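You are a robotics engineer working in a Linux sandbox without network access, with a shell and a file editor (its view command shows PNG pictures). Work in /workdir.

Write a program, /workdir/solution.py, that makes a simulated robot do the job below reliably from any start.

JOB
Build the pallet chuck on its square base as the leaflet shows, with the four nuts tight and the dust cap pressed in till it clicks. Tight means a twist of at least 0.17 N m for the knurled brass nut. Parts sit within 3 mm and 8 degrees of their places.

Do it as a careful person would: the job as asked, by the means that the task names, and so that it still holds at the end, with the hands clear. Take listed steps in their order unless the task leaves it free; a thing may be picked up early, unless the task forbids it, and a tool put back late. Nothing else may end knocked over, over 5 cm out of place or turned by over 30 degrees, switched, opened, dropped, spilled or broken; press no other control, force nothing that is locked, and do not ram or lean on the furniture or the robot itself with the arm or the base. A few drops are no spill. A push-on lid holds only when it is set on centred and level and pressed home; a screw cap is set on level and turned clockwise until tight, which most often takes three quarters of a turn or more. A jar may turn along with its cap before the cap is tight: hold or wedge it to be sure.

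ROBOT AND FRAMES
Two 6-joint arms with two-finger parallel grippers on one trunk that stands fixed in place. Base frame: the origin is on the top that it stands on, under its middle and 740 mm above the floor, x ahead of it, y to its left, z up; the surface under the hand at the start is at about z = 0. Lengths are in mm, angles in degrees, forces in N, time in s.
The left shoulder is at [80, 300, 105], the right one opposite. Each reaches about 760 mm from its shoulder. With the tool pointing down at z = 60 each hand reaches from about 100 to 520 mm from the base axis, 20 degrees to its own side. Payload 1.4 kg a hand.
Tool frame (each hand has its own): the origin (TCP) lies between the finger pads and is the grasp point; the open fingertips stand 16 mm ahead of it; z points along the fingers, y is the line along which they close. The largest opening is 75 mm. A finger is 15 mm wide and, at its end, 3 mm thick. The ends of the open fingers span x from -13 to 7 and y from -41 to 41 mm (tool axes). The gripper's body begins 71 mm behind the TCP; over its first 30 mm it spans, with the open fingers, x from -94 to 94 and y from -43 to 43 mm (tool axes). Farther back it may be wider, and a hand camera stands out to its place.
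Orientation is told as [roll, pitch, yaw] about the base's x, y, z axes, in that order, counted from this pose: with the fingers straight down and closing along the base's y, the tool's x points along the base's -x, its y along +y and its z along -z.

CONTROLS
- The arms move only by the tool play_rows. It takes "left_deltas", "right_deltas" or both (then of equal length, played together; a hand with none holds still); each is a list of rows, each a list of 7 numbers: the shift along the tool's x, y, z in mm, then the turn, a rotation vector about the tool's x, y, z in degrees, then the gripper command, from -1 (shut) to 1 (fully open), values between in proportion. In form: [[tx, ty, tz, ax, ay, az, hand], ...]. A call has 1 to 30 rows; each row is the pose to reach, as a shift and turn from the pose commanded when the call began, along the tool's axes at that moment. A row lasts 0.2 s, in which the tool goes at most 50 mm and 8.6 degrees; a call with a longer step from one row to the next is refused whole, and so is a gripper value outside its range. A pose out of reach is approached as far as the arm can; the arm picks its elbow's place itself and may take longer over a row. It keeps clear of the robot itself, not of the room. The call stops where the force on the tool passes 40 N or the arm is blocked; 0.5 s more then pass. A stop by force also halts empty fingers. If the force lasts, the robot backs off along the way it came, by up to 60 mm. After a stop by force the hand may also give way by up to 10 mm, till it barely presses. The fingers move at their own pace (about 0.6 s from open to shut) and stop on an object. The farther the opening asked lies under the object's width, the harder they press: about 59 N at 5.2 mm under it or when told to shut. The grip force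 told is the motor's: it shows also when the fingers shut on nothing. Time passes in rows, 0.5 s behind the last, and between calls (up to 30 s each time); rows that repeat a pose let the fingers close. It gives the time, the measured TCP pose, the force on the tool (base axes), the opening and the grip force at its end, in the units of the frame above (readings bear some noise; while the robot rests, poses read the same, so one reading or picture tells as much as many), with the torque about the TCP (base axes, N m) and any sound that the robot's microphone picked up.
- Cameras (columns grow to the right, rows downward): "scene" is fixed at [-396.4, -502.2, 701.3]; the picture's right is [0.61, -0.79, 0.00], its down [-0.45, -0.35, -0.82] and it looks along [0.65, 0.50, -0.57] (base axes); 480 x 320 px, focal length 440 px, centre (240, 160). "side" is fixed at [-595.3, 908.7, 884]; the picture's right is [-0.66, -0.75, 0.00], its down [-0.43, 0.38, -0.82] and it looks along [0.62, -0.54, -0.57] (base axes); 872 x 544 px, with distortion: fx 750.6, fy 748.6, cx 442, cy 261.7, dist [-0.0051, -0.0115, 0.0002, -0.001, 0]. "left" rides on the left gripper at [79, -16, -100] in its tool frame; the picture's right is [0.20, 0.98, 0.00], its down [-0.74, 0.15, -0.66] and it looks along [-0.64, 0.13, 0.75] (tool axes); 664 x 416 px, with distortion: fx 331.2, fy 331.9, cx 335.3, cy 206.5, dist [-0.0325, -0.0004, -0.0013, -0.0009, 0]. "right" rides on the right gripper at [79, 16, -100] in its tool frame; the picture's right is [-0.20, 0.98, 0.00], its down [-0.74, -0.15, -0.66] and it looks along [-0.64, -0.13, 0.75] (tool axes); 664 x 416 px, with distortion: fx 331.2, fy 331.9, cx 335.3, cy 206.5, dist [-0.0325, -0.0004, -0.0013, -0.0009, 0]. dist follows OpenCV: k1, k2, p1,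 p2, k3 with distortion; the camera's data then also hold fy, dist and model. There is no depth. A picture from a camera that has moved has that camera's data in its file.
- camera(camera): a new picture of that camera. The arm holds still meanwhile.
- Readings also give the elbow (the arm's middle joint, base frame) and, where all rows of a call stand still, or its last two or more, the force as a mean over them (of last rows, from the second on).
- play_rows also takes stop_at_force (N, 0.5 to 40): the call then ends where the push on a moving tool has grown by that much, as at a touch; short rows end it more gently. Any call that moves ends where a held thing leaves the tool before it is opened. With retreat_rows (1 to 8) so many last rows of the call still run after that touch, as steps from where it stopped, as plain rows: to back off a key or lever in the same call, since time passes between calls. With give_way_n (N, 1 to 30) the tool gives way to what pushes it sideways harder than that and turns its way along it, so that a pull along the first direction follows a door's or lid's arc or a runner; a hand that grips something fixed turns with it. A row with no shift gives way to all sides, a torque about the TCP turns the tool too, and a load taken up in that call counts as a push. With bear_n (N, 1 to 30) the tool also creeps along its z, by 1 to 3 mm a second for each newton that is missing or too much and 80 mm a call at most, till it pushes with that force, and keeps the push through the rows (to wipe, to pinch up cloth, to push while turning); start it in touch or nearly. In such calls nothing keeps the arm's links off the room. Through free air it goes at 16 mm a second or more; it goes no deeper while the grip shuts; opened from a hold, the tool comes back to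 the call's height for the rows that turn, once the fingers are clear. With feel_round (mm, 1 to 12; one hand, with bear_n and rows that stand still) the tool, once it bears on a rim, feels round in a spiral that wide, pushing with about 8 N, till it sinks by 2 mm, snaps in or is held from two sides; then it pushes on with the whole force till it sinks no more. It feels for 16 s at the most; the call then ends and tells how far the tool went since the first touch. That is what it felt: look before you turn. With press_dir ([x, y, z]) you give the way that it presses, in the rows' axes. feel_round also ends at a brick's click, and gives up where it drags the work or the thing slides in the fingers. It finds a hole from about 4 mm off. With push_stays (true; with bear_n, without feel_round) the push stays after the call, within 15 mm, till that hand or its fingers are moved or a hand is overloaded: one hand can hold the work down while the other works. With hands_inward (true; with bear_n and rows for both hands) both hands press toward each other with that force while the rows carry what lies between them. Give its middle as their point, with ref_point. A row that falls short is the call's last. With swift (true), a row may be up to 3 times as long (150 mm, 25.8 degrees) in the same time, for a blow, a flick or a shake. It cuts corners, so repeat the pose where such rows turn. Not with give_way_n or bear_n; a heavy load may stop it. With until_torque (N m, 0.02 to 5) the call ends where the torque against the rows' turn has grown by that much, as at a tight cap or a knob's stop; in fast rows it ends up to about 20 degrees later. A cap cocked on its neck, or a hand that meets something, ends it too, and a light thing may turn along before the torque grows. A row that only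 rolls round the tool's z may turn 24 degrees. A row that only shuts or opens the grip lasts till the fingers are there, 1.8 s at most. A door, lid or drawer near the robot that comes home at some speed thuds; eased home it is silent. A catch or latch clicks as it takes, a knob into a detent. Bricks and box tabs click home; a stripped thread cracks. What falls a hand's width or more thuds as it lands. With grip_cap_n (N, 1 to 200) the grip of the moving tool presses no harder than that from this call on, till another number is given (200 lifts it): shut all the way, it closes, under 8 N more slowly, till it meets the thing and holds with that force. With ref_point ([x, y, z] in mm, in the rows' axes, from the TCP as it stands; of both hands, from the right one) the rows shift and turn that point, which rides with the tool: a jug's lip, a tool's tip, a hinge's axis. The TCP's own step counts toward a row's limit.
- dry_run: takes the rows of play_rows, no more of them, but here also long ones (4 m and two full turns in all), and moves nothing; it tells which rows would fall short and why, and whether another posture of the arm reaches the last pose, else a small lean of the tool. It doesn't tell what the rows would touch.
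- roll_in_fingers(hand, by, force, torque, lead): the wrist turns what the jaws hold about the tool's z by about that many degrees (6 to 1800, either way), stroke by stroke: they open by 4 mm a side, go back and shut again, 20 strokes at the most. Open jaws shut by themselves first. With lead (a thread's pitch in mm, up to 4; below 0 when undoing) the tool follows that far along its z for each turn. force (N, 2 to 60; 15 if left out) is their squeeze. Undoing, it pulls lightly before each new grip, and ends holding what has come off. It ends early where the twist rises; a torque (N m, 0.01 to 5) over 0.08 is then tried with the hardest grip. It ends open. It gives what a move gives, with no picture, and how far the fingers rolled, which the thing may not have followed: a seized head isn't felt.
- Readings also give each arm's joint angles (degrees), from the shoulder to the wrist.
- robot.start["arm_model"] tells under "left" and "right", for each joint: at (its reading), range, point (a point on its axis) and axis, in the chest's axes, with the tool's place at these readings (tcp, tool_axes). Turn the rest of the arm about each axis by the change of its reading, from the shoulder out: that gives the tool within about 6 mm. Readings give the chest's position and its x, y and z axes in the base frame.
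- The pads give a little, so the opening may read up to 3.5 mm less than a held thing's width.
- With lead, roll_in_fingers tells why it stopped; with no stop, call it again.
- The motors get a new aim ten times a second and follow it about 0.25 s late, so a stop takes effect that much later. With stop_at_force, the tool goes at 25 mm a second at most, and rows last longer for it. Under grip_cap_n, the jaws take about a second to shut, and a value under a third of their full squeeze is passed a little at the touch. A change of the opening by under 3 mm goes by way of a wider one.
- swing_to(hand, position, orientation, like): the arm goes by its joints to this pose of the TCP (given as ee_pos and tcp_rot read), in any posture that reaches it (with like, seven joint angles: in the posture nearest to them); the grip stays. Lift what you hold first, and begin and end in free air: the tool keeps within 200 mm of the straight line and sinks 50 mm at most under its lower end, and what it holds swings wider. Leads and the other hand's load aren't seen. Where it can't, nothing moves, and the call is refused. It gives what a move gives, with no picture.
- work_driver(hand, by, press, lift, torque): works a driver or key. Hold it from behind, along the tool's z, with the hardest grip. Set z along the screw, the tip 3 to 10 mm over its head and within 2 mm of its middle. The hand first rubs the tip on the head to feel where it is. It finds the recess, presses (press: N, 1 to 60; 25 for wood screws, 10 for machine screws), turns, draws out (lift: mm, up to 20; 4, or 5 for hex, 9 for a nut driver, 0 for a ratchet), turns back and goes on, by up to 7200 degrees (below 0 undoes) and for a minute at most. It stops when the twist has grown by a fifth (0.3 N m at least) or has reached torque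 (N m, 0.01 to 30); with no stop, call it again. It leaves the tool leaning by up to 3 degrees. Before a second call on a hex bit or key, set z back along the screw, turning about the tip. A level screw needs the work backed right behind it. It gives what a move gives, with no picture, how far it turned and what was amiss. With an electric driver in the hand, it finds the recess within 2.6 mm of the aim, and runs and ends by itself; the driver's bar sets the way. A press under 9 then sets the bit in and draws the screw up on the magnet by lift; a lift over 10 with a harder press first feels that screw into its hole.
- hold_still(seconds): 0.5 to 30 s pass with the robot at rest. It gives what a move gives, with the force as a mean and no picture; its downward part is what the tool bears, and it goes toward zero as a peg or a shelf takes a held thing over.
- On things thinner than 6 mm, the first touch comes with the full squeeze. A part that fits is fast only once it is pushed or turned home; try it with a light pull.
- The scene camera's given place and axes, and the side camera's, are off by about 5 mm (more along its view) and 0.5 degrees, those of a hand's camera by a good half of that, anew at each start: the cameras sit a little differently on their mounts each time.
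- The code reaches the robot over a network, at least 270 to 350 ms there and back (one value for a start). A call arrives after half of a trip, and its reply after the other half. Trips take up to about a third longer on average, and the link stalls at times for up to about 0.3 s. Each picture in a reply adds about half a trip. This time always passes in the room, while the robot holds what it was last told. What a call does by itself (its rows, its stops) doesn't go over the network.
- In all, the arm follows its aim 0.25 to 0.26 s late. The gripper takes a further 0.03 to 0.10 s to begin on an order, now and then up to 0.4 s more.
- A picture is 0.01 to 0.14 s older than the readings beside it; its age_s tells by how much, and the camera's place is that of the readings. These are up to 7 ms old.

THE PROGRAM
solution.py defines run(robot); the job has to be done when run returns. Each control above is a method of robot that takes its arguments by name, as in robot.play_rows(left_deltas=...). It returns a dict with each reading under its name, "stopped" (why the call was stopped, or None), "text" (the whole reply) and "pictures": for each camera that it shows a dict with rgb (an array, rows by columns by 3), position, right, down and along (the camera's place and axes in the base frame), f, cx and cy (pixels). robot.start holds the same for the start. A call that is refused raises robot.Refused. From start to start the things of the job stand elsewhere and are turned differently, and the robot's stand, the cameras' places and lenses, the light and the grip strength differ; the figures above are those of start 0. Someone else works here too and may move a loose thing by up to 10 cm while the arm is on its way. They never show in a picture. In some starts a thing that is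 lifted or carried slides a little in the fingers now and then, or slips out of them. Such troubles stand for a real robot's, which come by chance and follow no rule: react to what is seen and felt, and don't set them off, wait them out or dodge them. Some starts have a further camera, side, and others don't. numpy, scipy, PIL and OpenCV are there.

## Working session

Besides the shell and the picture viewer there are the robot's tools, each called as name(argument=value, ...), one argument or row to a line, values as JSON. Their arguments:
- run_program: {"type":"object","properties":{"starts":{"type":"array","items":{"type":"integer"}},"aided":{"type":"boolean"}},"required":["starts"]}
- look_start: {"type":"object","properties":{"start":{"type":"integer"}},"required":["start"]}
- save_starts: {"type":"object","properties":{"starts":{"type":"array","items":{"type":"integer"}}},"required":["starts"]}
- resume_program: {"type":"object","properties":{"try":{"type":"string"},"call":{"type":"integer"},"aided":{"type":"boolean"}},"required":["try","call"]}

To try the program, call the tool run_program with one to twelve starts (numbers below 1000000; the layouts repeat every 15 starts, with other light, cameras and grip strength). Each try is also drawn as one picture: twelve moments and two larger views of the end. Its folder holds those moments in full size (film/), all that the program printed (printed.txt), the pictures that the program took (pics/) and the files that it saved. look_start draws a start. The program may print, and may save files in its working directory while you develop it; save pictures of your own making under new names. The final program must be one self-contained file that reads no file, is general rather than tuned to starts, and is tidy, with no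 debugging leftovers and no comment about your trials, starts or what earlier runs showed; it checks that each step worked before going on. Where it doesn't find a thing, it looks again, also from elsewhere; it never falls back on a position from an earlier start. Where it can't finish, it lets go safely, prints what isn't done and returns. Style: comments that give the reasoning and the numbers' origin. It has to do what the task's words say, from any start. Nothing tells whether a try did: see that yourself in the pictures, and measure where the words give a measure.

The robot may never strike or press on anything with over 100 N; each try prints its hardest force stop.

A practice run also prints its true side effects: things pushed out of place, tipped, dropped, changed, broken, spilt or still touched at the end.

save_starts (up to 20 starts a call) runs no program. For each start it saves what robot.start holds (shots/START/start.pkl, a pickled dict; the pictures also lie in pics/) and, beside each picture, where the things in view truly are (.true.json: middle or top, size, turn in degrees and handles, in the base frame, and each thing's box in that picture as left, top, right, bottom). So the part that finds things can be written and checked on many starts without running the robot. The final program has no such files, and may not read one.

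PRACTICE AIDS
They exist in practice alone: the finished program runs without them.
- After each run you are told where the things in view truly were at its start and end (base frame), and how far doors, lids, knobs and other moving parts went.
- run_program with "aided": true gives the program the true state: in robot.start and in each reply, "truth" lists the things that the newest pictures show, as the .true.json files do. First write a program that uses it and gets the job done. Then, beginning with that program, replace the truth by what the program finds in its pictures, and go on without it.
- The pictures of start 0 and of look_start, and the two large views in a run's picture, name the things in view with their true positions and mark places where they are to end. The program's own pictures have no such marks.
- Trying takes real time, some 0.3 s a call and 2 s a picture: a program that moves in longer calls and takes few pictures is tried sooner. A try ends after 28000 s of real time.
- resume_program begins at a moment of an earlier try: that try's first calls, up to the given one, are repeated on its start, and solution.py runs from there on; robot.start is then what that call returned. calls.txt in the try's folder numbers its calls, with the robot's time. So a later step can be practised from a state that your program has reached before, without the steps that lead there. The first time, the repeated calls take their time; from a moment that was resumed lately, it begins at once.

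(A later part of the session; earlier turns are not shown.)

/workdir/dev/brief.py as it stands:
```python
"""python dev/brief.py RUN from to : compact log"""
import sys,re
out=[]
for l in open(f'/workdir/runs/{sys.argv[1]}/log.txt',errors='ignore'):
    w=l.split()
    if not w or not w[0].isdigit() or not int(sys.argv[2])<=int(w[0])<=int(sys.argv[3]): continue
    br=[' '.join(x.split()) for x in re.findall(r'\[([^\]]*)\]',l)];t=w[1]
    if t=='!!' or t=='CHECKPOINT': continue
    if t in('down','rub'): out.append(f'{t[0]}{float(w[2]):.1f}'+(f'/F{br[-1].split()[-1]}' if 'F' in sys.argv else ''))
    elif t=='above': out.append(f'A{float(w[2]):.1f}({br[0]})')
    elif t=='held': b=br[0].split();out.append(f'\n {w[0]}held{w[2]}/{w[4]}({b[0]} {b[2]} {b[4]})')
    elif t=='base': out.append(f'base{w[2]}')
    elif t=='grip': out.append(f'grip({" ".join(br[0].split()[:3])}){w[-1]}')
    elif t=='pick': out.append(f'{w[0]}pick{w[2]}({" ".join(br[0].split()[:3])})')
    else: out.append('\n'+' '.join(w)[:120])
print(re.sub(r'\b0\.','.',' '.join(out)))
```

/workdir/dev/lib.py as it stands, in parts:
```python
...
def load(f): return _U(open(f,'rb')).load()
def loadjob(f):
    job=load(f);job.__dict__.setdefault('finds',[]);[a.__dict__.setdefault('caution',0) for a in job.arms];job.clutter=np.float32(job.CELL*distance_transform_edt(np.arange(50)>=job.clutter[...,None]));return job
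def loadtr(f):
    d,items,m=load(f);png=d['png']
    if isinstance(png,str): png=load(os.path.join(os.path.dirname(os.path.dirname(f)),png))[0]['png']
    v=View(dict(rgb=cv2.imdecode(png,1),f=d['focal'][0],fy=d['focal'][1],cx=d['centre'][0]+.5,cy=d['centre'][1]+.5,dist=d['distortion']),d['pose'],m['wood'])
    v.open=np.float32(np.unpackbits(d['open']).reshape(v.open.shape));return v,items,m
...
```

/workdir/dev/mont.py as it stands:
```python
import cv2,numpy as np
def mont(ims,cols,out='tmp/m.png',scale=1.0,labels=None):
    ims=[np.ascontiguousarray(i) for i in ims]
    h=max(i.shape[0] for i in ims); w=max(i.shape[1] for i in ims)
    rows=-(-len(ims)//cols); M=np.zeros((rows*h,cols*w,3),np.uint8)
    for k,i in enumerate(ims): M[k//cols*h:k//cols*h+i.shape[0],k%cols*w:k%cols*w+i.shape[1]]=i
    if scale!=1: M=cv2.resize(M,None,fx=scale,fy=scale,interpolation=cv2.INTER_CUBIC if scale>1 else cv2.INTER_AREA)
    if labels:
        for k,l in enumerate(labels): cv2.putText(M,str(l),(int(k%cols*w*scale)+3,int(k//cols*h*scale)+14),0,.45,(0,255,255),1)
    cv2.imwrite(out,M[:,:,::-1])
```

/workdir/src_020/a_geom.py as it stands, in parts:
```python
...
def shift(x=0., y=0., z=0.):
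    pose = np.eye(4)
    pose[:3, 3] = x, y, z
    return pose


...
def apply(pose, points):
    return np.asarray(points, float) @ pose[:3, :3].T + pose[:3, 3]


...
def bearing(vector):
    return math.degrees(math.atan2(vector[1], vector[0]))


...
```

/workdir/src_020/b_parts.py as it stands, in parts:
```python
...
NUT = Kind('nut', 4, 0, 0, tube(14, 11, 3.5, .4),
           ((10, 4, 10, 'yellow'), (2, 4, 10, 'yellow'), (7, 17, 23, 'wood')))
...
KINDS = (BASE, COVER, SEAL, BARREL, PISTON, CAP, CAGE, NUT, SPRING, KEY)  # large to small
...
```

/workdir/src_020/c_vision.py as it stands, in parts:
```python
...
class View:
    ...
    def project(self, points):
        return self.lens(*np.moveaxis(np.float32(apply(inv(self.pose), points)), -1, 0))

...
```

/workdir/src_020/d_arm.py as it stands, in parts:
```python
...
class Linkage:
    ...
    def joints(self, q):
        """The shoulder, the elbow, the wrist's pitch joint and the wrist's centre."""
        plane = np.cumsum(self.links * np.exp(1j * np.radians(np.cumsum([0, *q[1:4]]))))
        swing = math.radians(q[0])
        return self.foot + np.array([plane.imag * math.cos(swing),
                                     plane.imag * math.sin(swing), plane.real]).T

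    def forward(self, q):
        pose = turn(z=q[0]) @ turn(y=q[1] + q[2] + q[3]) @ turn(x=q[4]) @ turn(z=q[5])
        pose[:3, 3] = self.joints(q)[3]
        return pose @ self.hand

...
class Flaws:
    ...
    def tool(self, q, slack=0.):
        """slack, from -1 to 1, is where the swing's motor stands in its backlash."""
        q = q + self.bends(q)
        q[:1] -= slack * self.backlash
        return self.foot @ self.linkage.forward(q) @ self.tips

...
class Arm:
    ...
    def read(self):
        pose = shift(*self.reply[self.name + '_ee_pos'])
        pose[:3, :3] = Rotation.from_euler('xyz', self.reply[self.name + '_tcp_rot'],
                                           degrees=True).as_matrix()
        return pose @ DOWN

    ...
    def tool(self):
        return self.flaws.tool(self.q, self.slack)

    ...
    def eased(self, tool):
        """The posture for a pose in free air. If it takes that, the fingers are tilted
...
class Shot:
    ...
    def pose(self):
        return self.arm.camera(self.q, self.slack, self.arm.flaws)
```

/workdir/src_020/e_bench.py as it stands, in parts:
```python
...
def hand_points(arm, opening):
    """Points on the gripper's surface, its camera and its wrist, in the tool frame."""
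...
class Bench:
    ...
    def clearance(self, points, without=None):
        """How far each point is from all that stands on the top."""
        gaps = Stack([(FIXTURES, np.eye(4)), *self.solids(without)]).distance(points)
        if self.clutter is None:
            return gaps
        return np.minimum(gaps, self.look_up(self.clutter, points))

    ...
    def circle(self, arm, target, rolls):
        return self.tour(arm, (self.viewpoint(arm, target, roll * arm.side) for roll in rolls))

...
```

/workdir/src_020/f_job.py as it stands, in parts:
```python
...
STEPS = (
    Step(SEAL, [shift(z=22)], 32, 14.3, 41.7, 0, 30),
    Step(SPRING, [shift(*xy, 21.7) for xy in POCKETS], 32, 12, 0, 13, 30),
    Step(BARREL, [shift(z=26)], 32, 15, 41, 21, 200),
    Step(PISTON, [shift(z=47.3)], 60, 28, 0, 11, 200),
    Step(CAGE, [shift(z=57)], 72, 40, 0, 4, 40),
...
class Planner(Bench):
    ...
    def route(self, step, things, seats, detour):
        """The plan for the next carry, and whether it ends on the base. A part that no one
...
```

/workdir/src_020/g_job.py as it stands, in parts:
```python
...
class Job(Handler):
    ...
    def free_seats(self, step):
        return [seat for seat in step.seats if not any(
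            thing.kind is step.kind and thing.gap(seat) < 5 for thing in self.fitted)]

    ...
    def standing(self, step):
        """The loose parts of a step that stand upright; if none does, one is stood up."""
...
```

View /workdir/runs/020_start49/film.png

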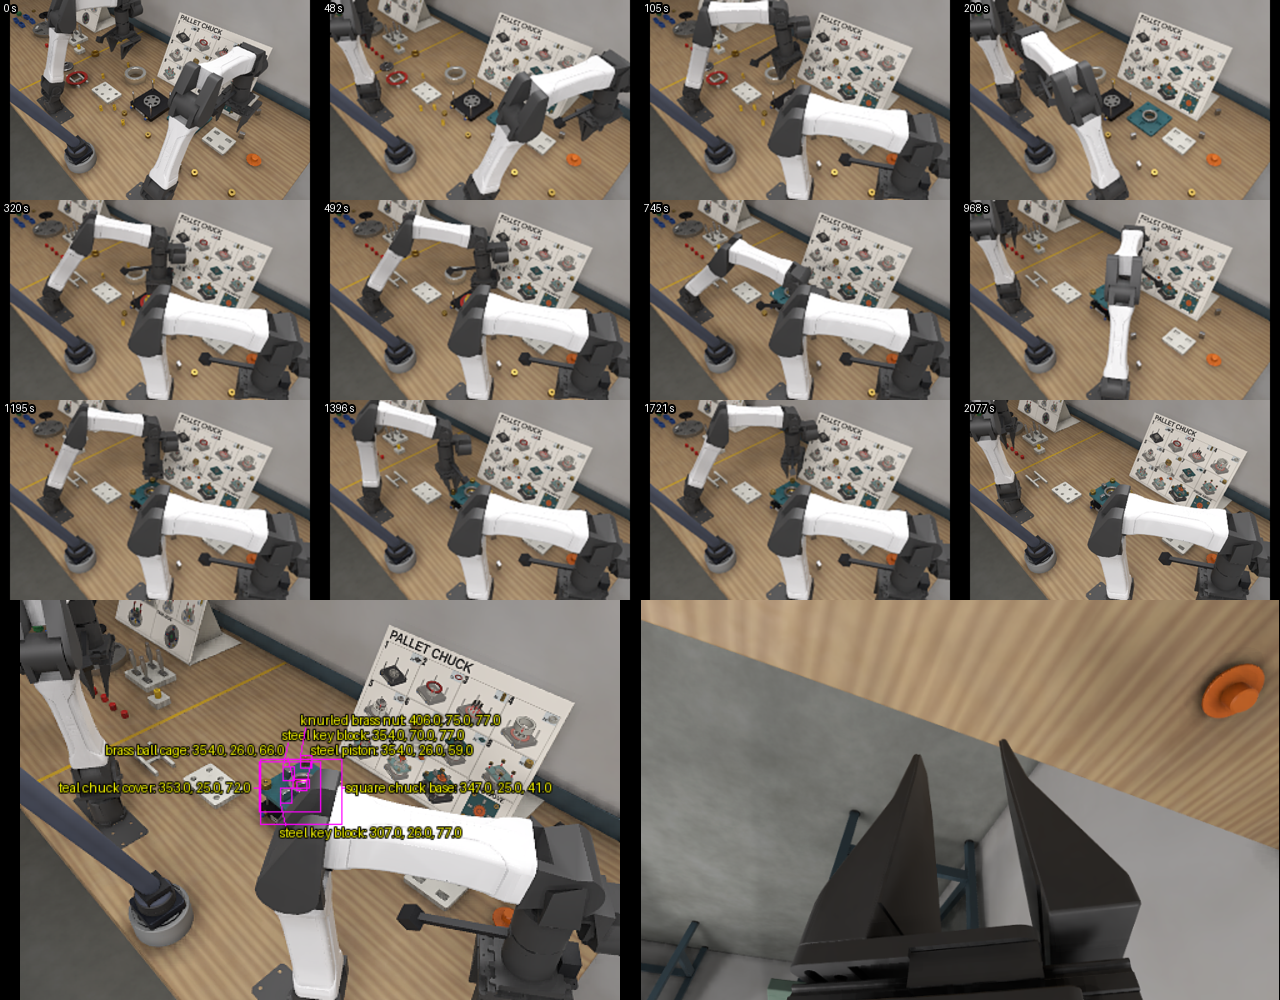

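```bash
cd /workdir && awk '$1>=1151 && $1<=1158' runs/020_start49/log.txt | cut -c1-400; awk '$1>=1151' runs/020_start49/texts.txt | cut -c1-260
```

```text
1151 base 0.69 0.51 [ 0.6 1.1 -0.6 0.1 -0.1 0.2]
1151 done 0.64 0.72 [ 0. -0. 0.5 -0.3 1.5 -0.5]
1151 CHECKPOINT real 4006 sim 1997 cpu 126 MB 228
1151 PLAN key block 25.49 85.07 False right [ 619.8 -304.9] 33.00 20
1152   !! play_rows ["right joints allow a turn about the tool's z of: [20.0, -10.0]", 'stops so far: 1, the hardest at 40 N', 'stopped in row 25 (right hand): the force on the tool passed its limit at 40 N (the readings are from after the stop); the commanded pose is now the measured one']
1152 TROUBLE the right arm stopped: stopped in row 25 (right hand): the force on the tool passed its limit at 40 N (the readings are from after the stop); the commanded pose is now the measured one [ -4.6 55.8 -52.7 -8.9 42.9 -93.4]
1153   !! play_rows ["right joints allow a turn about the tool's z of: [20.0, -10.0]", 'stops so far: 1, the hardest at 40 N']
1153 PLAN key block 31.96 85.07 False right [ 619.8 -304.9] 33.00 20
1154   !! play_rows ["right joints allow a turn about the tool's z of: [20.0, -10.0]", 'stops so far: 1, the hardest at 40 N']
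1155   !! swing_to ['stops so far: 1, the hardest at 40 N']
1156   !! play_rows ["right joints allow a turn about the tool's z of: [0.0, -10.0]", 'stops so far: 1, the hardest at 40 N']
1156 TROUBLE something holds the right arm back [ -16.5 56.3 -59.4 -14.7 42.7 -109.9]
1157   !! play_rows ["right joints allow a turn about the tool's z of: [0.0, -10.0]", 'stops so far: 1, the hardest at 40 N']
1157 PLAN key block 35.91 85.07 False right [ 619.8 -304.9] 40.00 20
1158   !! play_rows ["right joints allow a turn about the tool's z of: [0.0, -20.0]", 'stops so far: 1, the hardest at 40 N']
1158 TROUBLE something holds the right arm back [ -18. 54.5 -50.3 -23.3 52.6 -108.8]
1151 camera {'camera': 'right'} ['taken']
1152 play_rows {'grip_cap_n': 200, 'swift': False} ["right joints allow a turn about the tool's z of: [20.0, -10.0]", 'stops so far: 1, the hardest at 40 N', 'stopped in row 25 (right hand): the force on the tool passed its limit at 40 N (the readings are from
1153 play_rows {'grip_cap_n': 200, 'swift': False} ["right joints allow a turn about the tool's z of: [20.0, -10.0]", 'stops so far: 1, the hardest at 40 N']
1154 play_rows {'grip_cap_n': 200, 'swift': False} ["right joints allow a turn about the tool's z of: [20.0, -10.0]", 'stops so far: 1, the hardest at 40 N']
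1155 swing_to {'hand': 'right', 'position': [575.5032130482199, -194.85132709492478, 229.54402109044486], 'orientation': [25.776005615024246, 45.21830334489461, -79.15311828750731], 'like': [-4.7, 45.6, 0.0, 38.7, 74.0, 45.0, 93.9]} ['stops so far: 1, the hard
1156 play_rows {'grip_cap_n': 200, 'swift': False} ["right joints allow a turn about the tool's z of: [0.0, -10.0]", 'stops so far: 1, the hardest at 40 N']
1157 play_rows {'grip_cap_n': 200, 'swift': False} ["right joints allow a turn about the tool's z of: [0.0, -10.0]", 'stops so far: 1, the hardest at 40 N']
1158 play_rows {'grip_cap_n': 200, 'swift': False} ["right joints allow a turn about the tool's z of: [0.0, -20.0]", 'stops so far: 1, the hardest at 40 N']
1159 play_rows {'grip_cap_n': 200, 'swift': False} ["right joints allow a turn about the tool's z of: [0.0, -10.0]", 'stops so far: 1, the hardest at 40 N']
1160 play_rows {'grip_cap_n': 200, 'swift': False} ["right joints allow a turn about the tool's z of: [0.0, -20.0]", 'stops so far: 1, the hardest at 40 N']
1161 play_rows {'grip_cap_n': 200, 'swift': False} ["right joints allow a turn about the tool's z of: [0.0, -10.0]", 'stops so far: 1, the hardest at 40 N']
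1162 play_rows {'grip_cap_n': 200, 'swift': False} ["right joints allow a turn about the tool's z of: [0.0, -20.0]", 'stops so far: 1, the hardest at 40 N']
1163 play_rows {'grip_cap_n': 200, 'swift': False} ["right joints allow a turn about the tool's z of: [0.0, -10.0]", 'stops so far: 1, the hardest at 40 N']
1164 play_rows {'grip_cap_n': 200, 'swift': False} ["right joints allow a turn about the tool's z of: [0.0, -20.0]", 'stops so far: 1, the hardest at 40 N']
1165 play_rows {'grip_cap_n': 200, 'swift': False} ["right joints allow a turn about the tool's z of: [0.0, -20.0]", 'stops so far: 1, the hardest at 40 N']
1166 play_rows {'grip_cap_n': 200, 'swift': False} ["right joints allow a turn about the tool's z of: [0.0, -20.0]", 'stops so far: 1, the hardest at 40 N']
1167 play_rows {'grip_cap_n': 200, 'swift': False} ["right joints allow a turn about the tool's z of: [0.0, -10.0]", 'stops so far: 1, the hardest at 40 N']
1168 play_rows {'grip_cap_n': 200, 'swift': False} ["right joints allow a turn about the tool's z of: [0.0, -20.0]", 'stops so far: 1, the hardest at 40 N']
1169 play_rows {'grip_cap_n': 200, 'swift': False} ["right joints allow a turn about the tool's z of: [10.0, -10.0]", 'stops so far: 1, the hardest at 40 N']
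1170 play_rows {'grip_cap_n': 200, 'swift': False} ["right joints allow a turn about the tool's z of: [0.0, -20.0]", 'stops so far: 2, the hardest at 40 N', 'stopped in row 10 (right hand): the force on the tool passed its limit at 40 N (the readings are from 
1171 play_rows {'grip_cap_n': 200, 'swift': False} ["left joints allow a turn about the tool's z of: [90.0, -90.0]", 'stops so far: 2, the hardest at 40 N']
1172 play_rows {'grip_cap_n': 200, 'swift': False} ["right joints allow a turn about the tool's z of: [0.0, -20.0]", 'stops so far: 2, the hardest at 40 N']
1173 swing_to {'hand': 'right', 'position': [612.0000000000001, -310.00000000000006, 113.60000000000002], 'orientation': [-10.90000000000001, 48.6, -127.89999999999998], 'like': [-17.1, 58.4, 0.0, 41.1, 72.1, 41.4, 109.3]} ['stops so far: 2, the hardest at 40 
1174 play_rows {'grip_cap_n': 200, 'swift': False} ["right joints allow a turn about the tool's z of: [120.0, -130.0]", 'stops so far: 2, the hardest at 40 N']
```

```bash
cd /workdir && export OMP_NUM_THREADS=1 OPENBLAS_NUM_THREADS=1; cat > tmp/c49.py <<'E'
exec(open('dev/lib.py').read())
job=loadjob('runs/020_start49/state_1151.pkl')
for f in glob.glob('shots/4/pics/*true.json'):
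    d=json.load(open(f))
    for t in (d if isinstance(d,list) else d.get('things',d)):
        if not any(k.name in t['name'] for k in KINDS): print(t)
arm=job.arms[1]
tops=(job.clutter==0).sum(2)*6
im=cv2.applyColorMap(np.uint8(np.clip(tops*255/300,0,255)),cv2.COLORMAP_JET);im[job.bare]=(200,220,230)
im=cv2.resize(im,None,fx=12,fy=12,interpolation=cv2.INTER_NEAREST)
def px(p): return (int((p[1]-job.CORNER[1])*2+6),int((p[0]-job.CORNER[0])*2+6))
for q,c in (([-4.6,55.8,-52.7,-8.9,42.9,-93.4],(0,0,0)),([-17.8,54.1,-49.7,-23.7,52.2,-108.9],(255,0,255))):
    q=np.array(q);P=apply(arm.flaws.tool(q),hand_points(arm,34));g=job.clearance(P);i=g.argmin();print(g[i],P[i],hand_points(arm,34)[i],arm.flaws.tool(q)[:3,3],arm.linkage.joints(q))
    print(np.c_[P[-17:],g[-17:]])
    for p in P: cv2.circle(im,px(p),2,c,-1)
    for p in arm.linkage.joints(q): cv2.circle(im,px(p),8,c,1)
for t in job.loose: cv2.circle(im,px(t.pose[:3,3]),12,(0,150,0),2)
a=px((300,-550));b=px((860,250));cv2.imwrite('tmp/m.png',im[a[1]:b[1],a[0]:b[0]][::-1,::-1])
E
python tmp/c49.py
```

```text
0.0 [ 589.85 -192.46  148.58] [ 8.19 22.91 -9.71] [ 569.17 -191.21  132.54] [[  79.84 -301.4   105.  ]
 [ 297.48 -318.92  253.38]
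 [ 544.56 -338.79  300.06]
 [ 552.05 -339.4   226.48]]
[[ 544.26 -211.35  248.01   85.75]
 [ 565.97 -212.54  251.36   67.91]
 [ 587.68 -213.73  254.71   49.96]
 [ 545.58 -178.51  251.14   82.24]
 [ 567.29 -179.7   254.49   65.13]
 [ 589.   -180.89  257.84   48.52]
 [ 541.11 -177.42  280.51   98.94]
 [ 562.82 -178.61  283.86   81.58]
 [ 584.53 -179.8   287.21   64.46]
 [ 512.57 -359.79  203.05  136.5 ]
 [ 500.49 -411.31  263.05  169.27]
 [ 583.62 -363.69  214.01  107.76]
 [ 571.54 -415.21  274.01  141.37]
 [ 508.43 -304.85  249.4   127.34]
 [ 496.35 -356.37  309.4   178.61]
 [ 579.49 -308.74  260.36   78.49]
 [ 567.41 -360.27  320.35  133.39]]
23.562898635864258 [ 609.38 -287.56  161.51] [  7.5 -20.   16. ] [ 618.66 -311.54  168.66] [[  78.94 -305.91  105.  ]
 [ 282.56 -371.29  259.79]
 [ 519.52 -447.37  300.84]
 [ 542.83 -454.85  231.05]]
[[ 575.76 -341.1   276.58  108.94]
 [ 595.13 -350.81  280.41  107.83]
 [ 614.49 -360.52  284.25  109.82]
 [ 588.32 -312.19  286.41   83.55]
 [ 607.68 -321.9   290.24   80.08]
 [ 627.05 -331.61  294.07   81.59]
 [ 581.35 -314.72  315.2    92.56]
 [ 600.71 -324.44  319.03   86.91]
 [ 620.08 -334.15  322.86   86.46]
 [ 498.48 -456.81  201.09  117.09]
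 [ 462.4  -509.92  248.81  128.77]
 [ 561.86 -488.59  213.63   65.8 ]
 [ 525.77 -541.71  261.35   71.46]
 [ 509.11 -413.35  257.51  162.07]
 [ 473.03 -466.47  305.22  157.69]
 [ 572.49 -445.14  270.05  111.85]
 [ 536.4  -498.26  317.76   92.93]]
```

View /workdir/tmp/m.png

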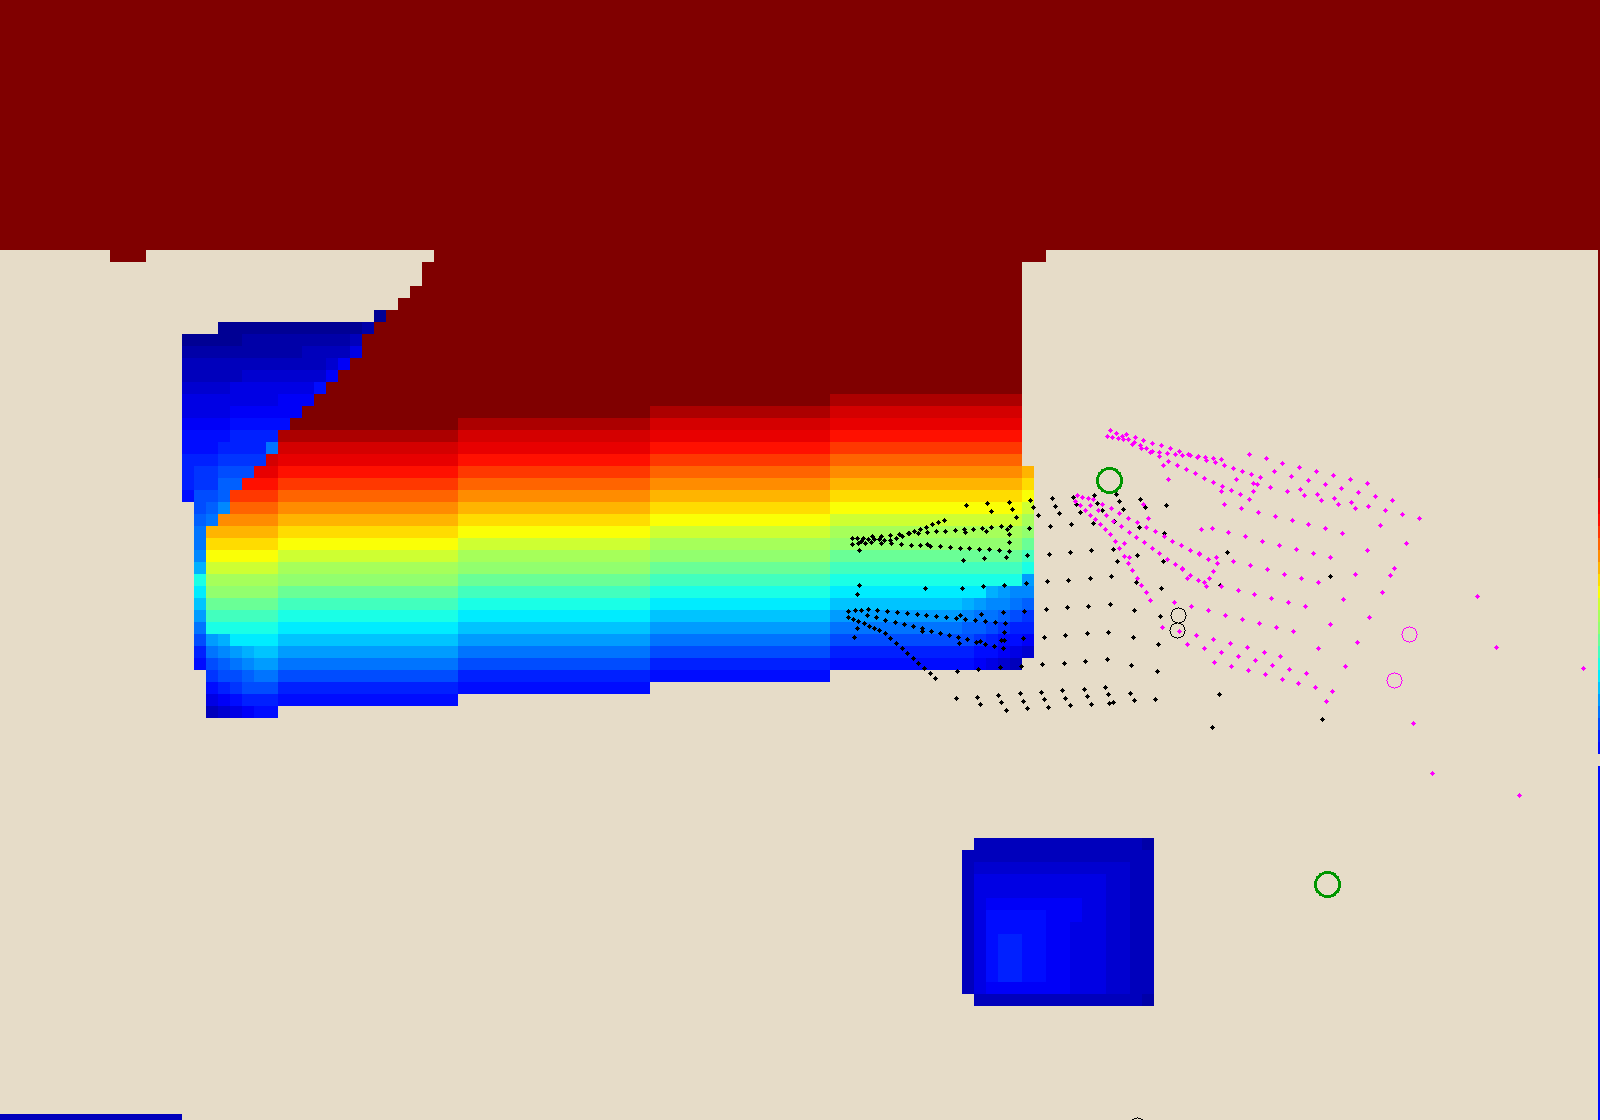

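```bash
cd /workdir && export OMP_NUM_THREADS=1 OPENBLAS_NUM_THREADS=1; cat > tmp/c49b.py <<'E'
exec(open('dev/lib.py').read())
job=loadjob('runs/020_start49/state_1151.pkl')
arm=job.arms[1];print(arm.linkage.limits)
step_=STEPS[7]
plan,final=job.route(step_,job.standing(step_),job.free_seats(step_),True)
g=arm.eased(shift(z=32)@plan.thing.pose@plan.take);print(g,arm.flaws.tool(g)[:3,3],arm.aim)
for q in ([-16.5,56.3,-59.4,-14.7,42.7,-109.9],[-17.8,54.1,-49.7,-23.7,52.2,-108.9],[-16.3,55.6,-47.4,-18.1,52.3,-108.2]):
    print(arm.flaws.tool(np.array(q))[:3,3],arm.linkage.forward(np.array(q))[:3,3])
job.shunned=[(arm,g)]*2
plan,final=job.route(step_,job.standing(step_),job.free_seats(step_),True)
g=arm.eased(shift(z=32)@plan.thing.pose@plan.take);print(g,arm.flaws.tool(g)[:3,3])
for z in range(0,200,20): 
    q=arm.eased(shift(z=z)@arm.flaws.tool(g)); print(z,q,None if q is None else job.clearance(apply(arm.flaws.tool(q),hand_points(arm,34))).min())
E
python tmp/c49b.py; grep -h "TROUBLE something\|TROUBLE.*reach" runs/020_start5[36]/log.txt | cut -c1-200; python - <<'E'
import json,glob
for f in glob.glob('/workdir/shots/4/pics/*scene*true.json'):
    print(open(f).read()[:600])
E
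```

```text
[[-148.  -88.  -62. -178.  -88. -118.]
 [ 173.  118.   85.   -2.   88.  118.]]
PLAN key block 25.485437570970458 85.07407144814822 False right [ 619.82 -304.85] 32.99999999999997 20
[ -14.74   64.03  -56.2   -14.85   33.71 -111.38] [ 615.8  -312.29   59.78] [ 48.84  43.56 -44.61 -10.73  13.2   32.59]
[ 618.29 -313.34  168.07] [ 624.8  -317.82  169.23]
[ 618.66 -311.54  168.66] [ 625.36 -316.57  170.66]
[ 602.96 -291.7   138.31] [ 609.83 -296.92  140.56]
PLAN key block 35.82321357298868 85.07407148520062 False right [ 619.82 -304.85] 40.0 20
[ -16.29   61.03  -46.48  -22.88   40.73 -110.86] [ 615.16 -313.48   59.11]
0 [ -16.29   61.03  -46.48  -22.88   40.73 -110.86] 16.782258852729775
20 [ -16.28   61.35  -51.63  -18.05   40.73 -110.88] 25.86734962463379
40 [ -16.27   62.92  -59.26  -12.01   40.73 -110.89] 25.867353439331055
60 [ -16.4    59.13  -55.57  -14.85   41.51 -110.9 ] 25.87727928161621
80 [ -16.53   55.99  -53.13  -17.13   42.29 -110.97] 25.887887954711914
100 [ -16.66   53.3   -51.54  -19.05   43.08 -111.1 ] 25.899152755737305
120 [ -16.78   50.98  -50.61  -20.73   43.86 -111.29] 26.070253372192383
140 [ -16.9    48.99  -50.24  -22.21   44.64 -111.54] 27.647733688354492
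160 [ -17.01   47.31  -50.39  -23.53   45.41 -111.87] 30.996448516845703
180 [ -17.11   45.94  -51.05  -24.71   46.16 -112.27] 37.684200286865234
925 TROUBLE [375. 104. 112.] is out of the right arm's reach [ 9.4 30.5 -6.8 -48.2 -4.6 -10.1]
307 TROUBLE something holds the right arm back [ 48.9 57.7 -58.4 -11.4 -1. 63.4]
795 TROUBLE something holds the right arm back [-26.3 57.8 -58.9 -14.4 -9.7 -72.9]
{"time_s": 0.0, "things": [{"name": "square chuck base", "centre": [347.0, 25.0, 41.0], "size": [130.0, 143.0, 81.0], "yaw": -91.0, "tilt": 0, "foot_top_z": [0.0, 81.0], "box": [187, 112, 257, 184]}, {"name": "yellow die spring", "centre": [189.0, 153.0, 13.0], "size": [12.0, 12.0, 25.0], "yaw": 38.0, "tilt": 0, "foot_top_z": [0.0, 25.0], "box": [138, 157, 144, 166]}, {"name": "yellow die spring", "centre": [204.0, 29.0, 13.0], "size": [12.0, 12.0, 25.0], "yaw": -113.0, "tilt": 0, "foot_top_z": [0.0, 25.0], "box": [175, 184, 181, 193]}, {"name": "yellow die spring", "centre": [457.0, 304.0, 13
```

```bash
cd /workdir && export OMP_NUM_THREADS=1 OPENBLAS_NUM_THREADS=1; python dev/brief.py 020_start56 295 352 F | cut -c1-220; echo; python dev/brief.py 020_start56 790 830 F | cut -c1-220; echo ---53;  python dev/brief.py 020_start53 314 350 F | cut -c1-220; python dev/brief.py 020_start53 905 1040 F | cut -c1-260
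```

```text
 298held0.90/.90(-. -. -.2) base0.73 A34.9(.1 .3) d30.6/F-3. d27.6/F-3. d25.7/F-1. base0.80 
306 done .92 .73 [ .1 -.3 -.3 -.4 -.3 -.1] 
306 PLAN piston 15.76 15.76 True right [423.4 26.8] .00 28 
307 TROUBLE something holds the right arm back [ 48.9 57.7 -58.4 -11.4 -1. 63.4] 
308 PLAN piston 15.98 15.98 True right [423.4 26.8] .00 28 310pick0.64(3.9 .5 -1.2) 313pick0.59(1.8 1.3 1.9) grip(-.1 -1.7 .1)w27.2 
 323held0.57/.55(1.5 .1 -3.5) 
 325held0.54/.54(-. -. -.3) base0.74 
 328held0.53/.53(-.2 -. -1.9) base0.64 A61.7(.3 .2) d59.9/F-2. d56.7/F-3. d54.7/F-1. d54.6/F1. r53.2/F-3. d51.2/F-1. d48.4/F-2. d48.3/F-1. base0.74 
342 done .66 .88 [ .7 .5 3.2 -1.1 -2.6 -. ] 
342 TROUBLE the piston does not show in its place [ 23.7 26.3 -11.5 -13.4 -.3 4.2] 
349 spot [ 372. -175. 60.] .81 .81 [ 374.2 -174.3 58.5] 1.21 
349 hunt 
349 hunt 
349 hunt 
349 FOUND piston [ 374.3 -174.1 46.1] 1.21 
349 PLAN ball cage 14.14 16.87 False left [512.7 176.1] 8.00 40 352pick0.01(12.6 -13. .) 
352 TROUBLE the ball cage is not where it was [-14.2 56.7 -53.4 -8.4 -2.4 .2]


790 twist 10 [ 21. -32. 36.] 2.06 lag[-1.2 .2 -2. ] F[-3. -2. -5.] w20.4 
793 PLAN key block 2.88 2.88 True right [ 520.7 -504.6] 8.00 12 
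795 TROUBLE something holds the right arm back [-26.3 57.8 -58.9 -14.4 -9.7 -72.9] 
796 PLAN key block 3.25 3.25 True right [ 520.7 -504.6] .00 12 798pick0.56(-.4 -2.3 .1) 800pick0.56(.2 -.2 .1) grip(-.3 -.4 -3.8)w11.3 
 807held0.59/.59(.3 . -.3) 
 809held0.61/.61(.1 . -.2) base0.76 
 812held0.63/.63(-. -. -.) base0.74 A72.6(.1 .1) d68.5/F0. d68.2/F-. r68.5/F0. d67.6/F1. d66.1/F-1. d63.9/F1. base0.74 
826 done .57 .79 [ .1 .2 1.7 -.1 -1. -2.3] 
826 PLAN key block 3.78 3.78 True right [ 476. -602.9] 16.00 12 828pick0.72(-6.7 -2. .4)
---53

314 spot [296.1 347.5 6. ] .10 -.90 [310.2 339.7 1.1] 14.02 
314 spot [338.1 347.5 6. ] .76 .76 [335. 348.1 12.2] 1.11 
314 hunt 
314 hunt 
314 hunt 
314 FOUND piston [334.8 348.2 -.2] 1.11 
314 PLAN piston 15.00 15.00 True left [334.8 348.2] .00 28 316pick0.54(-.3 .7 -.1) 319pick0.51(.7 -.8 .9) grip(-.5 -.4 -.)w27.0 
 324held0.49/.49(.4 -.2 -.5) 
 326held0.55/.55(.1 -.2 .) base0.73 
 329held0.55/.55(.1 -.1 .2) base0.70 A63.3(. .1) d62.8/F-3. d58.9/F-3. d55.4/F-2. d53.0/F-4. d49.8/F-3. d49.0/F-3. d49.0/F-2. base0.71 
342 done .59 .87 [-.5 . 3.7 1.8 -.1 -.1] 
342 TROUBLE the piston does not show in its place [-35.4 35.6 -27.4 -10.6 -.5 19.2] 
349 spot [373.1 65.4 59.7] .79 .79 [373.3 65.6 60.7] 3.33 
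349 hunt 
349 hunt 
349 hunt 
349 FOUND piston [373.8 66.2 48.4] 3.33 
349 PLAN ball cage 4.49 4.49 True left [370. 435.2] .00 40
A71.5(-.1 -.9) d68.6/F-. d64.5/F1. base0.68 
913 done .62 .81 [-. -.3 1.3 -. -1.1 .6] 
913 PLAN key block 6.53 6.53 True right [ 524.8 -227.7] 24.00 12 915pick0.53(.7 .6 .2) 918pick0.57(.2 1.3 -.1) grip(-.8 -.3 -.4)w11.3 
 925held0.52/.42(-.3 -.1 -5.2) 
925 TROUBLE [375. 104. 112.] is out of the right arm's reach [ 9.4 30.5 -6.8 -48.2 -4.6 -10.1] 
 929held0.54/.54(.1 -. .6) d22.2/F0. d12.2/F0. d3.0/F0. d0.9/F1. d0.6/F3. 
937 PLAN key block 6.22 6.22 True right [ 405.6 -192.9] 24.00 12 939pick0.45(1.6 -.4 .3) 941pick0.49(-.1 .4 .1) grip(1.2 .1 .8)w11.1 
 946held0.39/.39(-.1 -.1 -.1) 
 948held0.46/.20(1.4 .7 -.4) base0.70 
 952held0.55/.55(. . -.1) base0.67 A72.1(-.4 .8) d70.6/F1. d70.7/F3. r71.3/F-2. d70.3/F1. d71.3/F-1. r71.2/F-1. d70.2/F0. d70.2/F2. 
 969held0.64/.55(-1.1 .3 1.) base0.70 A74.2(-2.1 -1.3) d71.4/F-. d71.3/F1. r72.1/F-3. d73.2/F-3. r72.8/F-3. d73.3/F-4. 
 984held0.64/.64(-.1 . .2) base0.69 A76.2(.6 -.6) d76.8/F3. r77.4/F0. d77.4/F-. r78.3/F1. d78.0/F-. 
 998held0.59/.59(.1 . .2) base0.69 A75.1(-2.9 -1.2) d73.4/F-. d71.4/F-3. d71.5/F2. r73.4/F1. d74.1/F1. r72.5/F0. d74.6/F-1. 
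1013 TROUBLE the key block does not go in [ 50.1 45.9 -46.4 -22.9 16.2 36.4] 
 1017held0.57/.57(. . .) d21.5/F-. d9.8/F0. d4.0/F0. d0.5/F2. d0.3/F4. 
1025 PLAN key block 3.18 3.18 True left [298.7 -99.1] 8.00 12 1028pick0.55(-1.4 .9 -.1) 1030pick0.52(-.7 -.1 .) grip(.6 -.1 -.5)w11.2 
 1036held0.61/.61(.2 -.2 .8) 
 1038held0.66/.59(.6 -1.9 1.7) base0.71
```

```bash
cd /workdir && cat > tmp/nr.py <<'E'
import sys,re,glob
for r in sys.argv[2:]:
    out=[]
    for l in open(f'runs/{sys.argv[1]}_start{r}/log.txt',errors='ignore'):
        w=l.split()
        if len(w)<2: continue
        br=[x.split() for x in re.findall(r'\[([^\]]*)\]',l)]
        if w[1]=='STROKE': out.append(f'\n{w[0]} {w[2][0]}{w[3]}/{w[4][:-3]}:')
        elif w[1]=='nut': out.append(f'z{float(w[4]):.1f}')
        elif w[1]=='stroke': out.append('s')
        elif w[1]=='twist': out.append(('T' if w[2]=='2' else '')+br[0][2][:-1])
        elif w[1]=='TROUBLE' and out: out.append('TROUBLE')
        elif w[1]=='PLAN' and w[2]=='key': out.append('\nkeys '+w[0]);break
    print('==',r,' '.join(out))
E
python tmp/nr.py 020 47 59; for r in 45 46 47 48 49 50 53 56 57 59; do echo -n "$r: "; grep -m1 "STROKE" runs/020_start$r/log.txt | cut -d' ' -f1 | tr '\n' ' '; grep -m1 "PLAN key" runs/020_start$r/log.txt | cut -d' ' -f1 | tr '\n' ' '; awk '/PLAN piston/{p=1} p&&$2=="done"{print; exit}' runs/020_start$r/log.txt; done
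```

```text
== 47 
494 l21/0: z77.5 s T7 7 2 6 8 3 s s z75.5 s s s z73.4 s s s z71.5 s z70.4 
531 l14/8: z75.8 s T4 9 5 8 7 7 s s z72.6 s s z72.0 T18 11 9 21 9 12 s z72.0 T9 12 15 12 17 14 s z71.8 s z72.0 T21 47 
583 l21/0: z76.3 s T2 3 5 6 -2 5 s s z73.2 s s s z70.8 T4 2 9 6 10 1 s z70.0 T4 4 6 1 4 4 s z70.8 T15 20 26 28 21 23 s z70.6 T20 28 25 32 30 24 s z70.8 T16 23 18 19 11 31 s z70.8 T17 25 25 40 
665 l21/0: z75.8 s T5 3 4 9 6 2 s s z73.5 s s s z71.0 T2 2 4 7 5 9 s z70.3 T4 12 9 9 6 2 s z70.3 T17 17 17 19 22 31 s z70.1 T13 27 25 25 29 27 s z70.5 T28 24 28 30 42 
738 l21/0: z70.5 T32 50 
747 l14/8: z73.1 s T4 3 3 5 -1 3 s s z71.8 s z71.5 s z71.5 T15 17 22 28 13 20 s z71.3 s z71.5 T21 25 28 25 32 23 s z71.2 s z71.4 T20 27 29 26 29 28 s z71.4 T21 23 26 24 30 28 s z71.4 T21 26 38 
824 l21/0: z71.3 T5 8 5 6 5 7 s z71.0 T10 21 28 31 30 31 s z71.0 T20 38 43 
854 l21/0: z70.6 T22 22 25 6 15 7 s z70.1 T16 20 20 23 19 28 s z70.4 T11 25 32 33 33 29 s z70.0 T16 28 29 33 32 35 
898 l21/0: z70.1 T22 49 
907 l14/8: z71.1 T8 6 7 5 5 8 s z70.8 T17 13 19 26 19 16 s z70.5 T11 38 21 24 24 28 s z70.5 T17 20 27 21 28 26 s z70.2 T21 5 4 17 26 25 s z70.4 T20 23 17 18 10 20 s z70.5 T26 10 21 19 15 7 s z70.6 T10 26 26 27 20 28 s z70.8 T30 20 19 26 14 26 s z70.8 T19 12 23 32 30 29 s z70.9 T12 16 13 14 26 22 TROUBLE 
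1021 l13/8: z71.1 T16 27 31 31 35 
1035 l21/0: z70.1 T-4 7 5 1 1 0 TROUBLE 
1050 l20/0: z70.2 T8 7 11 18 15 15 s z70.1 T2 22 26 29 37 
1075 l21/0: z70.2 T10 9 10 8 23 13 s z70.3 T19 20 40 
1095 l21/0: z69.8 T29 55 
1104 l14/8: z71.1 T6 15 7 3 15 13 s z70.8 T16 20 22 24 26 40 
1127 l21/0: z70.1 T16 39 38 
1137 l21/0: z70.5 T5 5 7 1 11 10 s z70.1 T19 17 30 19 38 34 
1160 l21/0: z69.7 T30 53 
1170 l14/8: z70.9 T8 15 15 8 12 16 s z70.9 T11 17 24 20 32 32 s z70.9 T21 20 14 11 15 21 s z70.9 T17 23 22 28 27 25 s z70.6 T10 28 40 
1221 l21/0: z70.0 T13 24 25 34 36 
1234 l21/0: z70.5 T11 24 8 18 9 17 s z70.2 T18 18 22 19 24 17 s z70.2 T22 40 
keys 1263
== 59 
630 l17/8: z75.9 s T4 5 0 -1 -3 2 s s z74.3 s s s z72.7 s s z71.7 s z71.2 s z70.8 
668 r13/8: z75.7 s T5 7 5 3 4 2 s s z74.4 s s s z73.2 s s s z72.0 s z71.6 s z71.1 s z70.8 T1 -1 3 8 4 0 s z70.5 T9 7 9 8 7 5 s z70.1 T9 7 6 4 2 8 s z69.8 T10 3 1 2 11 13 s z69.6 T17 33 31 35 
758 l9/16: z75.7 s T6 10 11 3 3 4 s s z74.8 s s s z74.0 s s s z73.2 s s s z72.4 s z72.1 s z71.8 s z71.6 s z71.3 s z71.0 T12 2 7 5 5 8 s z70.7 T6 5 8 11 5 7 s z70.5 T8 -5 3 8 4 3 s z70.2 T-1 -4 1 5 2 0 s z70.0 T2 6 3 3 4 7 s z69.7 T8 7 7 14 14 8 s z69.6 T8 12 13 28 25 28 s z69.6 T20 42 
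890 r20/0: z75.9 s T2 6 3 3 -1 4 s s z74.1 s s s z72.0 s z71.4 s z70.8 T4 1 -1 9 8 -6 s z70.2 T7 11 8 8 8 14 s z70.0 T12 16 17 13 39 33 
951 l17/8: z70.5 T-2 3 2 0 0 6 s z69.9 T1 8 8 4 4 7 s z69.5 T18 24 12 18 26 28 s z69.6 T18 37 23 34 27 22 s z69.5 T21 41 
1001 r13/8: z69.6 T25 53 
1012 l9/16: z69.6 T5 2 13 10 10 25 s z69.7 T15 12 20 31 47 
1036 r20/0: z69.9 T15 23 38 
1048 l17/8: z69.5 T13 14 17 21 20 22 s z69.4 T15 17 14 32 42 
1072 r13/8: z69.6 T32 45 
1082 l9/16: z69.6 T13 26 29 30 28 39 
1097 r20/0: z69.8 T16 20 38 
1108 l17/8: z69.5 T15 21 24 35 24 23 s z69.5 T21 31 30 24 34 21 s z69.5 T13 27 46 
1140 r13/8: z69.7 T6 46 
1151 l9/16: z69.5 T10 34 25 28 23 32 TROUBLE 
1167 l11/24: z69.7 T39 36 
1178 r20/0: z69.8 T15 27 29 38 
1190 l17/8: z69.6 T24 46 
keys 1201
45: 471 748 301 done 0.62 0.84 [ 0.1 0.1 0.5 -1.1 0. -0.2]
46: 589 993 407 done 0.64 0.78 [-0.1 -0.1 0.2 0.5 -0.3 0. ]
47: 494 1263 302 done 0.60 0.87 [ 0. -0.1 0.3 -0.1 0.2 0. ]
48: 435 800 284 done 0.77 0.88 [ 0.9 -0.8 -2.3 -0.4 -0.1 0. ]
49: 505 1080 332 done 0.60 0.83 [ 0.5 -0.4 2.1 -1.3 -1.7 0.2]
50: 423 824 272 done 0.69 0.82 [-0.1 0.2 0.3 0.5 -0.4 0. ]
53: 542 840 342 done 0.59 0.87 [-0.5 0. 3.7 1.8 -0.1 -0.1]
56: 546 793 342 done 0.66 0.88 [ 0.7 0.5 3.2 -1.1 -2.6 -0. ]
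57: 474 966 307 done 0.68 0.85 [-0. 0. 0.8 -1.6 -0.8 -0.4]
59: 630 1201 369 done 0.73 0.81 [-0.3 0.1 -0.2 0.1 -0.8 0. ]
```

```bash
cd /workdir && export OMP_NUM_THREADS=1 OPENBLAS_NUM_THREADS=1; cat > tmp/knurl.py <<'E'
exec(open('dev/lib.py').read())
run,a,b=sys.argv[1],int(sys.argv[2]),int(sys.argv[3])
rows=[]
for f in sorted(glob.glob(f'runs/{run}/tr/*_nut.pkl')):
    c=int(os.path.basename(f)[:4])
    if not a<=c<=b: continue
    v,items,m=loadtr(f);T=items[0][1]
    fit=v.fit(NUT.shape,T,(1,1,.3,.3,.3,.01));P=fit.pose[:3,3]
    if not rows: w0=bearing(v.pose[:3,3]-P)
    ang=np.radians(w0+np.arange(-70,70,.125));zs=np.linspace(13,0,60)
    pts=P+np.stack(np.broadcast_arrays(11*np.cos(ang)[None],11*np.sin(ang)[None],zs[:,None]),-1)
    px=v.project(pts).astype(np.float32);im=cv2.remap(np.float32(v.rgb),px[...,0],px[...,1],cv2.INTER_CUBIC)
    g=im.mean(2);g=g-cv2.GaussianBlur(g,(0,0),sigmaX=60,sigmaY=.1);g=cv2.GaussianBlur(g,(0,0),sigmaX=4,sigmaY=8)
    im=np.uint8(np.clip(128+g*14,0,255));im=np.dstack([im]*3);cv2.putText(im,str(c),(2,20),0,.6,(0,255,255),2);rows.append(np.pad(im,((0,3),(0,0),(0,0))))
cv2.imwrite('tmp/m.png',np.vstack(rows))
E
python tmp/knurl.py 020_start47 907 1020; awk '$1>=907 && $1<=1020 && ($2=="stroke"||$2=="twist")' runs/020_start47/log.txt | cut -c1-90 | sed -n 15,45p
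```

```text
932 twist 2 [15. 12. 11.] 1.70 lag[-1.3 -2.2 0.7] F[ 0. -1. -1.] w21.0
933 twist 4 [18. 0. 38.] 2.20 lag[-1.5 -2.4 0.6] F[-2. 0. 0.] w21.0
934 twist 6 [20. 8. 21.] 2.22 lag[-1.3 -2.1 0.7] F[-2. 0. 0.] w21.0
935 twist 8 [20. 6. 24.] 2.08 lag[-1.4 -2. 0.7] F[-1. -2. -0.] w21.1
936 twist 10 [17. 4. 24.] 2.31 lag[-1.6 -2.4 0.6] F[ 0. -1. 0.] w21.1
937 twist 12 [15. -5. 28.] 2.40 lag[-2.1 -2.8 0.6] F[ 1. -1. -0.] w21.1
938 stroke [ 5. 3. 13.] lag[-1.5 -2.3 2.5] F[ 2. -2. 2.] w21.0 1579.30
942 twist 2 [-27. -12. 17.] 1.70 lag[-0.7 -2.2 -0.4] F[-3. 3. -0.] w20.6
943 twist 4 [-8. 13. 20.] 2.08 lag[-0.8 -2.2 -0.4] F[-3. 2. 1.] w20.6
944 twist 6 [-14. 4. 27.] 2.29 lag[-0.6 -2. -0.5] F[0. 1. 0.] w20.6
945 twist 8 [-10. 1. 21.] 2.24 lag[-1.2 -2.4 -0.5] F[-2. 1. -0.] w20.6
946 twist 10 [ -1. -11. 28.] 2.20 lag[-1.3 -2.5 -0.4] F[-1. 0. -0.] w20.6
947 twist 12 [ 10. -24. 26.] 2.33 lag[-0.6 -1.4 -0.3] F[-4. 2. 0.] w20.6
948 stroke [ 4. -1. 10.] lag[-0.5 -1.5 1.4] F[-1. 1. 1.] w20.9 1592.60
952 twist 2 [ 2. -9. 21.] 1.22 lag[-2.1 -3.1 0.6] F[-1. 1. 0.] w20.5
953 twist 4 [ -7. -21. 5.] 1.78 lag[-2.3 -3.1 0.6] F[-1. 2. -0.] w20.3
954 twist 6 [16. 19. 4.] 1.87 lag[-2.2 -2.9 0.5] F[-1. -0. 1.] w20.2
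955 twist 8 [-6. 8. 17.] 2.10 lag[-3.4 -4.3 0.4] F[-5. 4. -1.] w20.2
956 twist 10 [-1. 10. 26.] 2.47 lag[-3.2 -3.5 0.5] F[-3. 2. 0.] w20.2
957 twist 12 [13. 3. 25.] 2.43 lag[-3.2 -3.4 0.6] F[ 2. -1. 2.] w20.3
958 stroke [ -2. -12. 6.] lag[-1.1 -1.7 2.2] F[ 2. -1. 1.] w21.1 1606.00
962 twist 2 [-10. -11. 20.] 1.62 lag[-1.1 -2.5 0.1] F[-2. 1. 0.] w20.7
963 twist 4 [ -4. -11. 23.] 1.91 lag[-1.3 -2.6 0.3] F[-1. -1. -0.] w20.7
964 twist 6 [12. 11. 17.] 1.82 lag[-1.7 -2.6 0.2] F[ 1. -1. -1.] w20.6
965 twist 8 [-3. -6. 18.] 1.89 lag[-1.6 -2.2 0.3] F[-1. -0. 0.] w20.5
966 twist 10 [ 8. 1. 10.] 1.77 lag[-2.1 -2.4 0.3] F[ 1. -2. -0.] w20.5
967 twist 12 [ 5. 9. 20.] 1.68 lag[-2.6 -2.9 0.3] F[-1. 1. 0.] w20.6
968 stroke [ 2. 9. -1.] lag[-0.8 -1.4 2.3] F[ 4. -4. 1.] w20.8 1619.20
972 twist 2 [ 5. -2. 26.] 1.87 lag[-2.8 -3.7 0.2] F[ 6. -4. 2.] w21.3
973 twist 4 [19. 28. 10.] 2.28 lag[-2.7 -3.5 -0.2] F[-1. -2. 0.] w21.2
974 twist 6 [ 3. -4. 21.] 2.16 lag[-2.4 -3.3 -0.3] F[ 2. -4. 1.] w21.2
```

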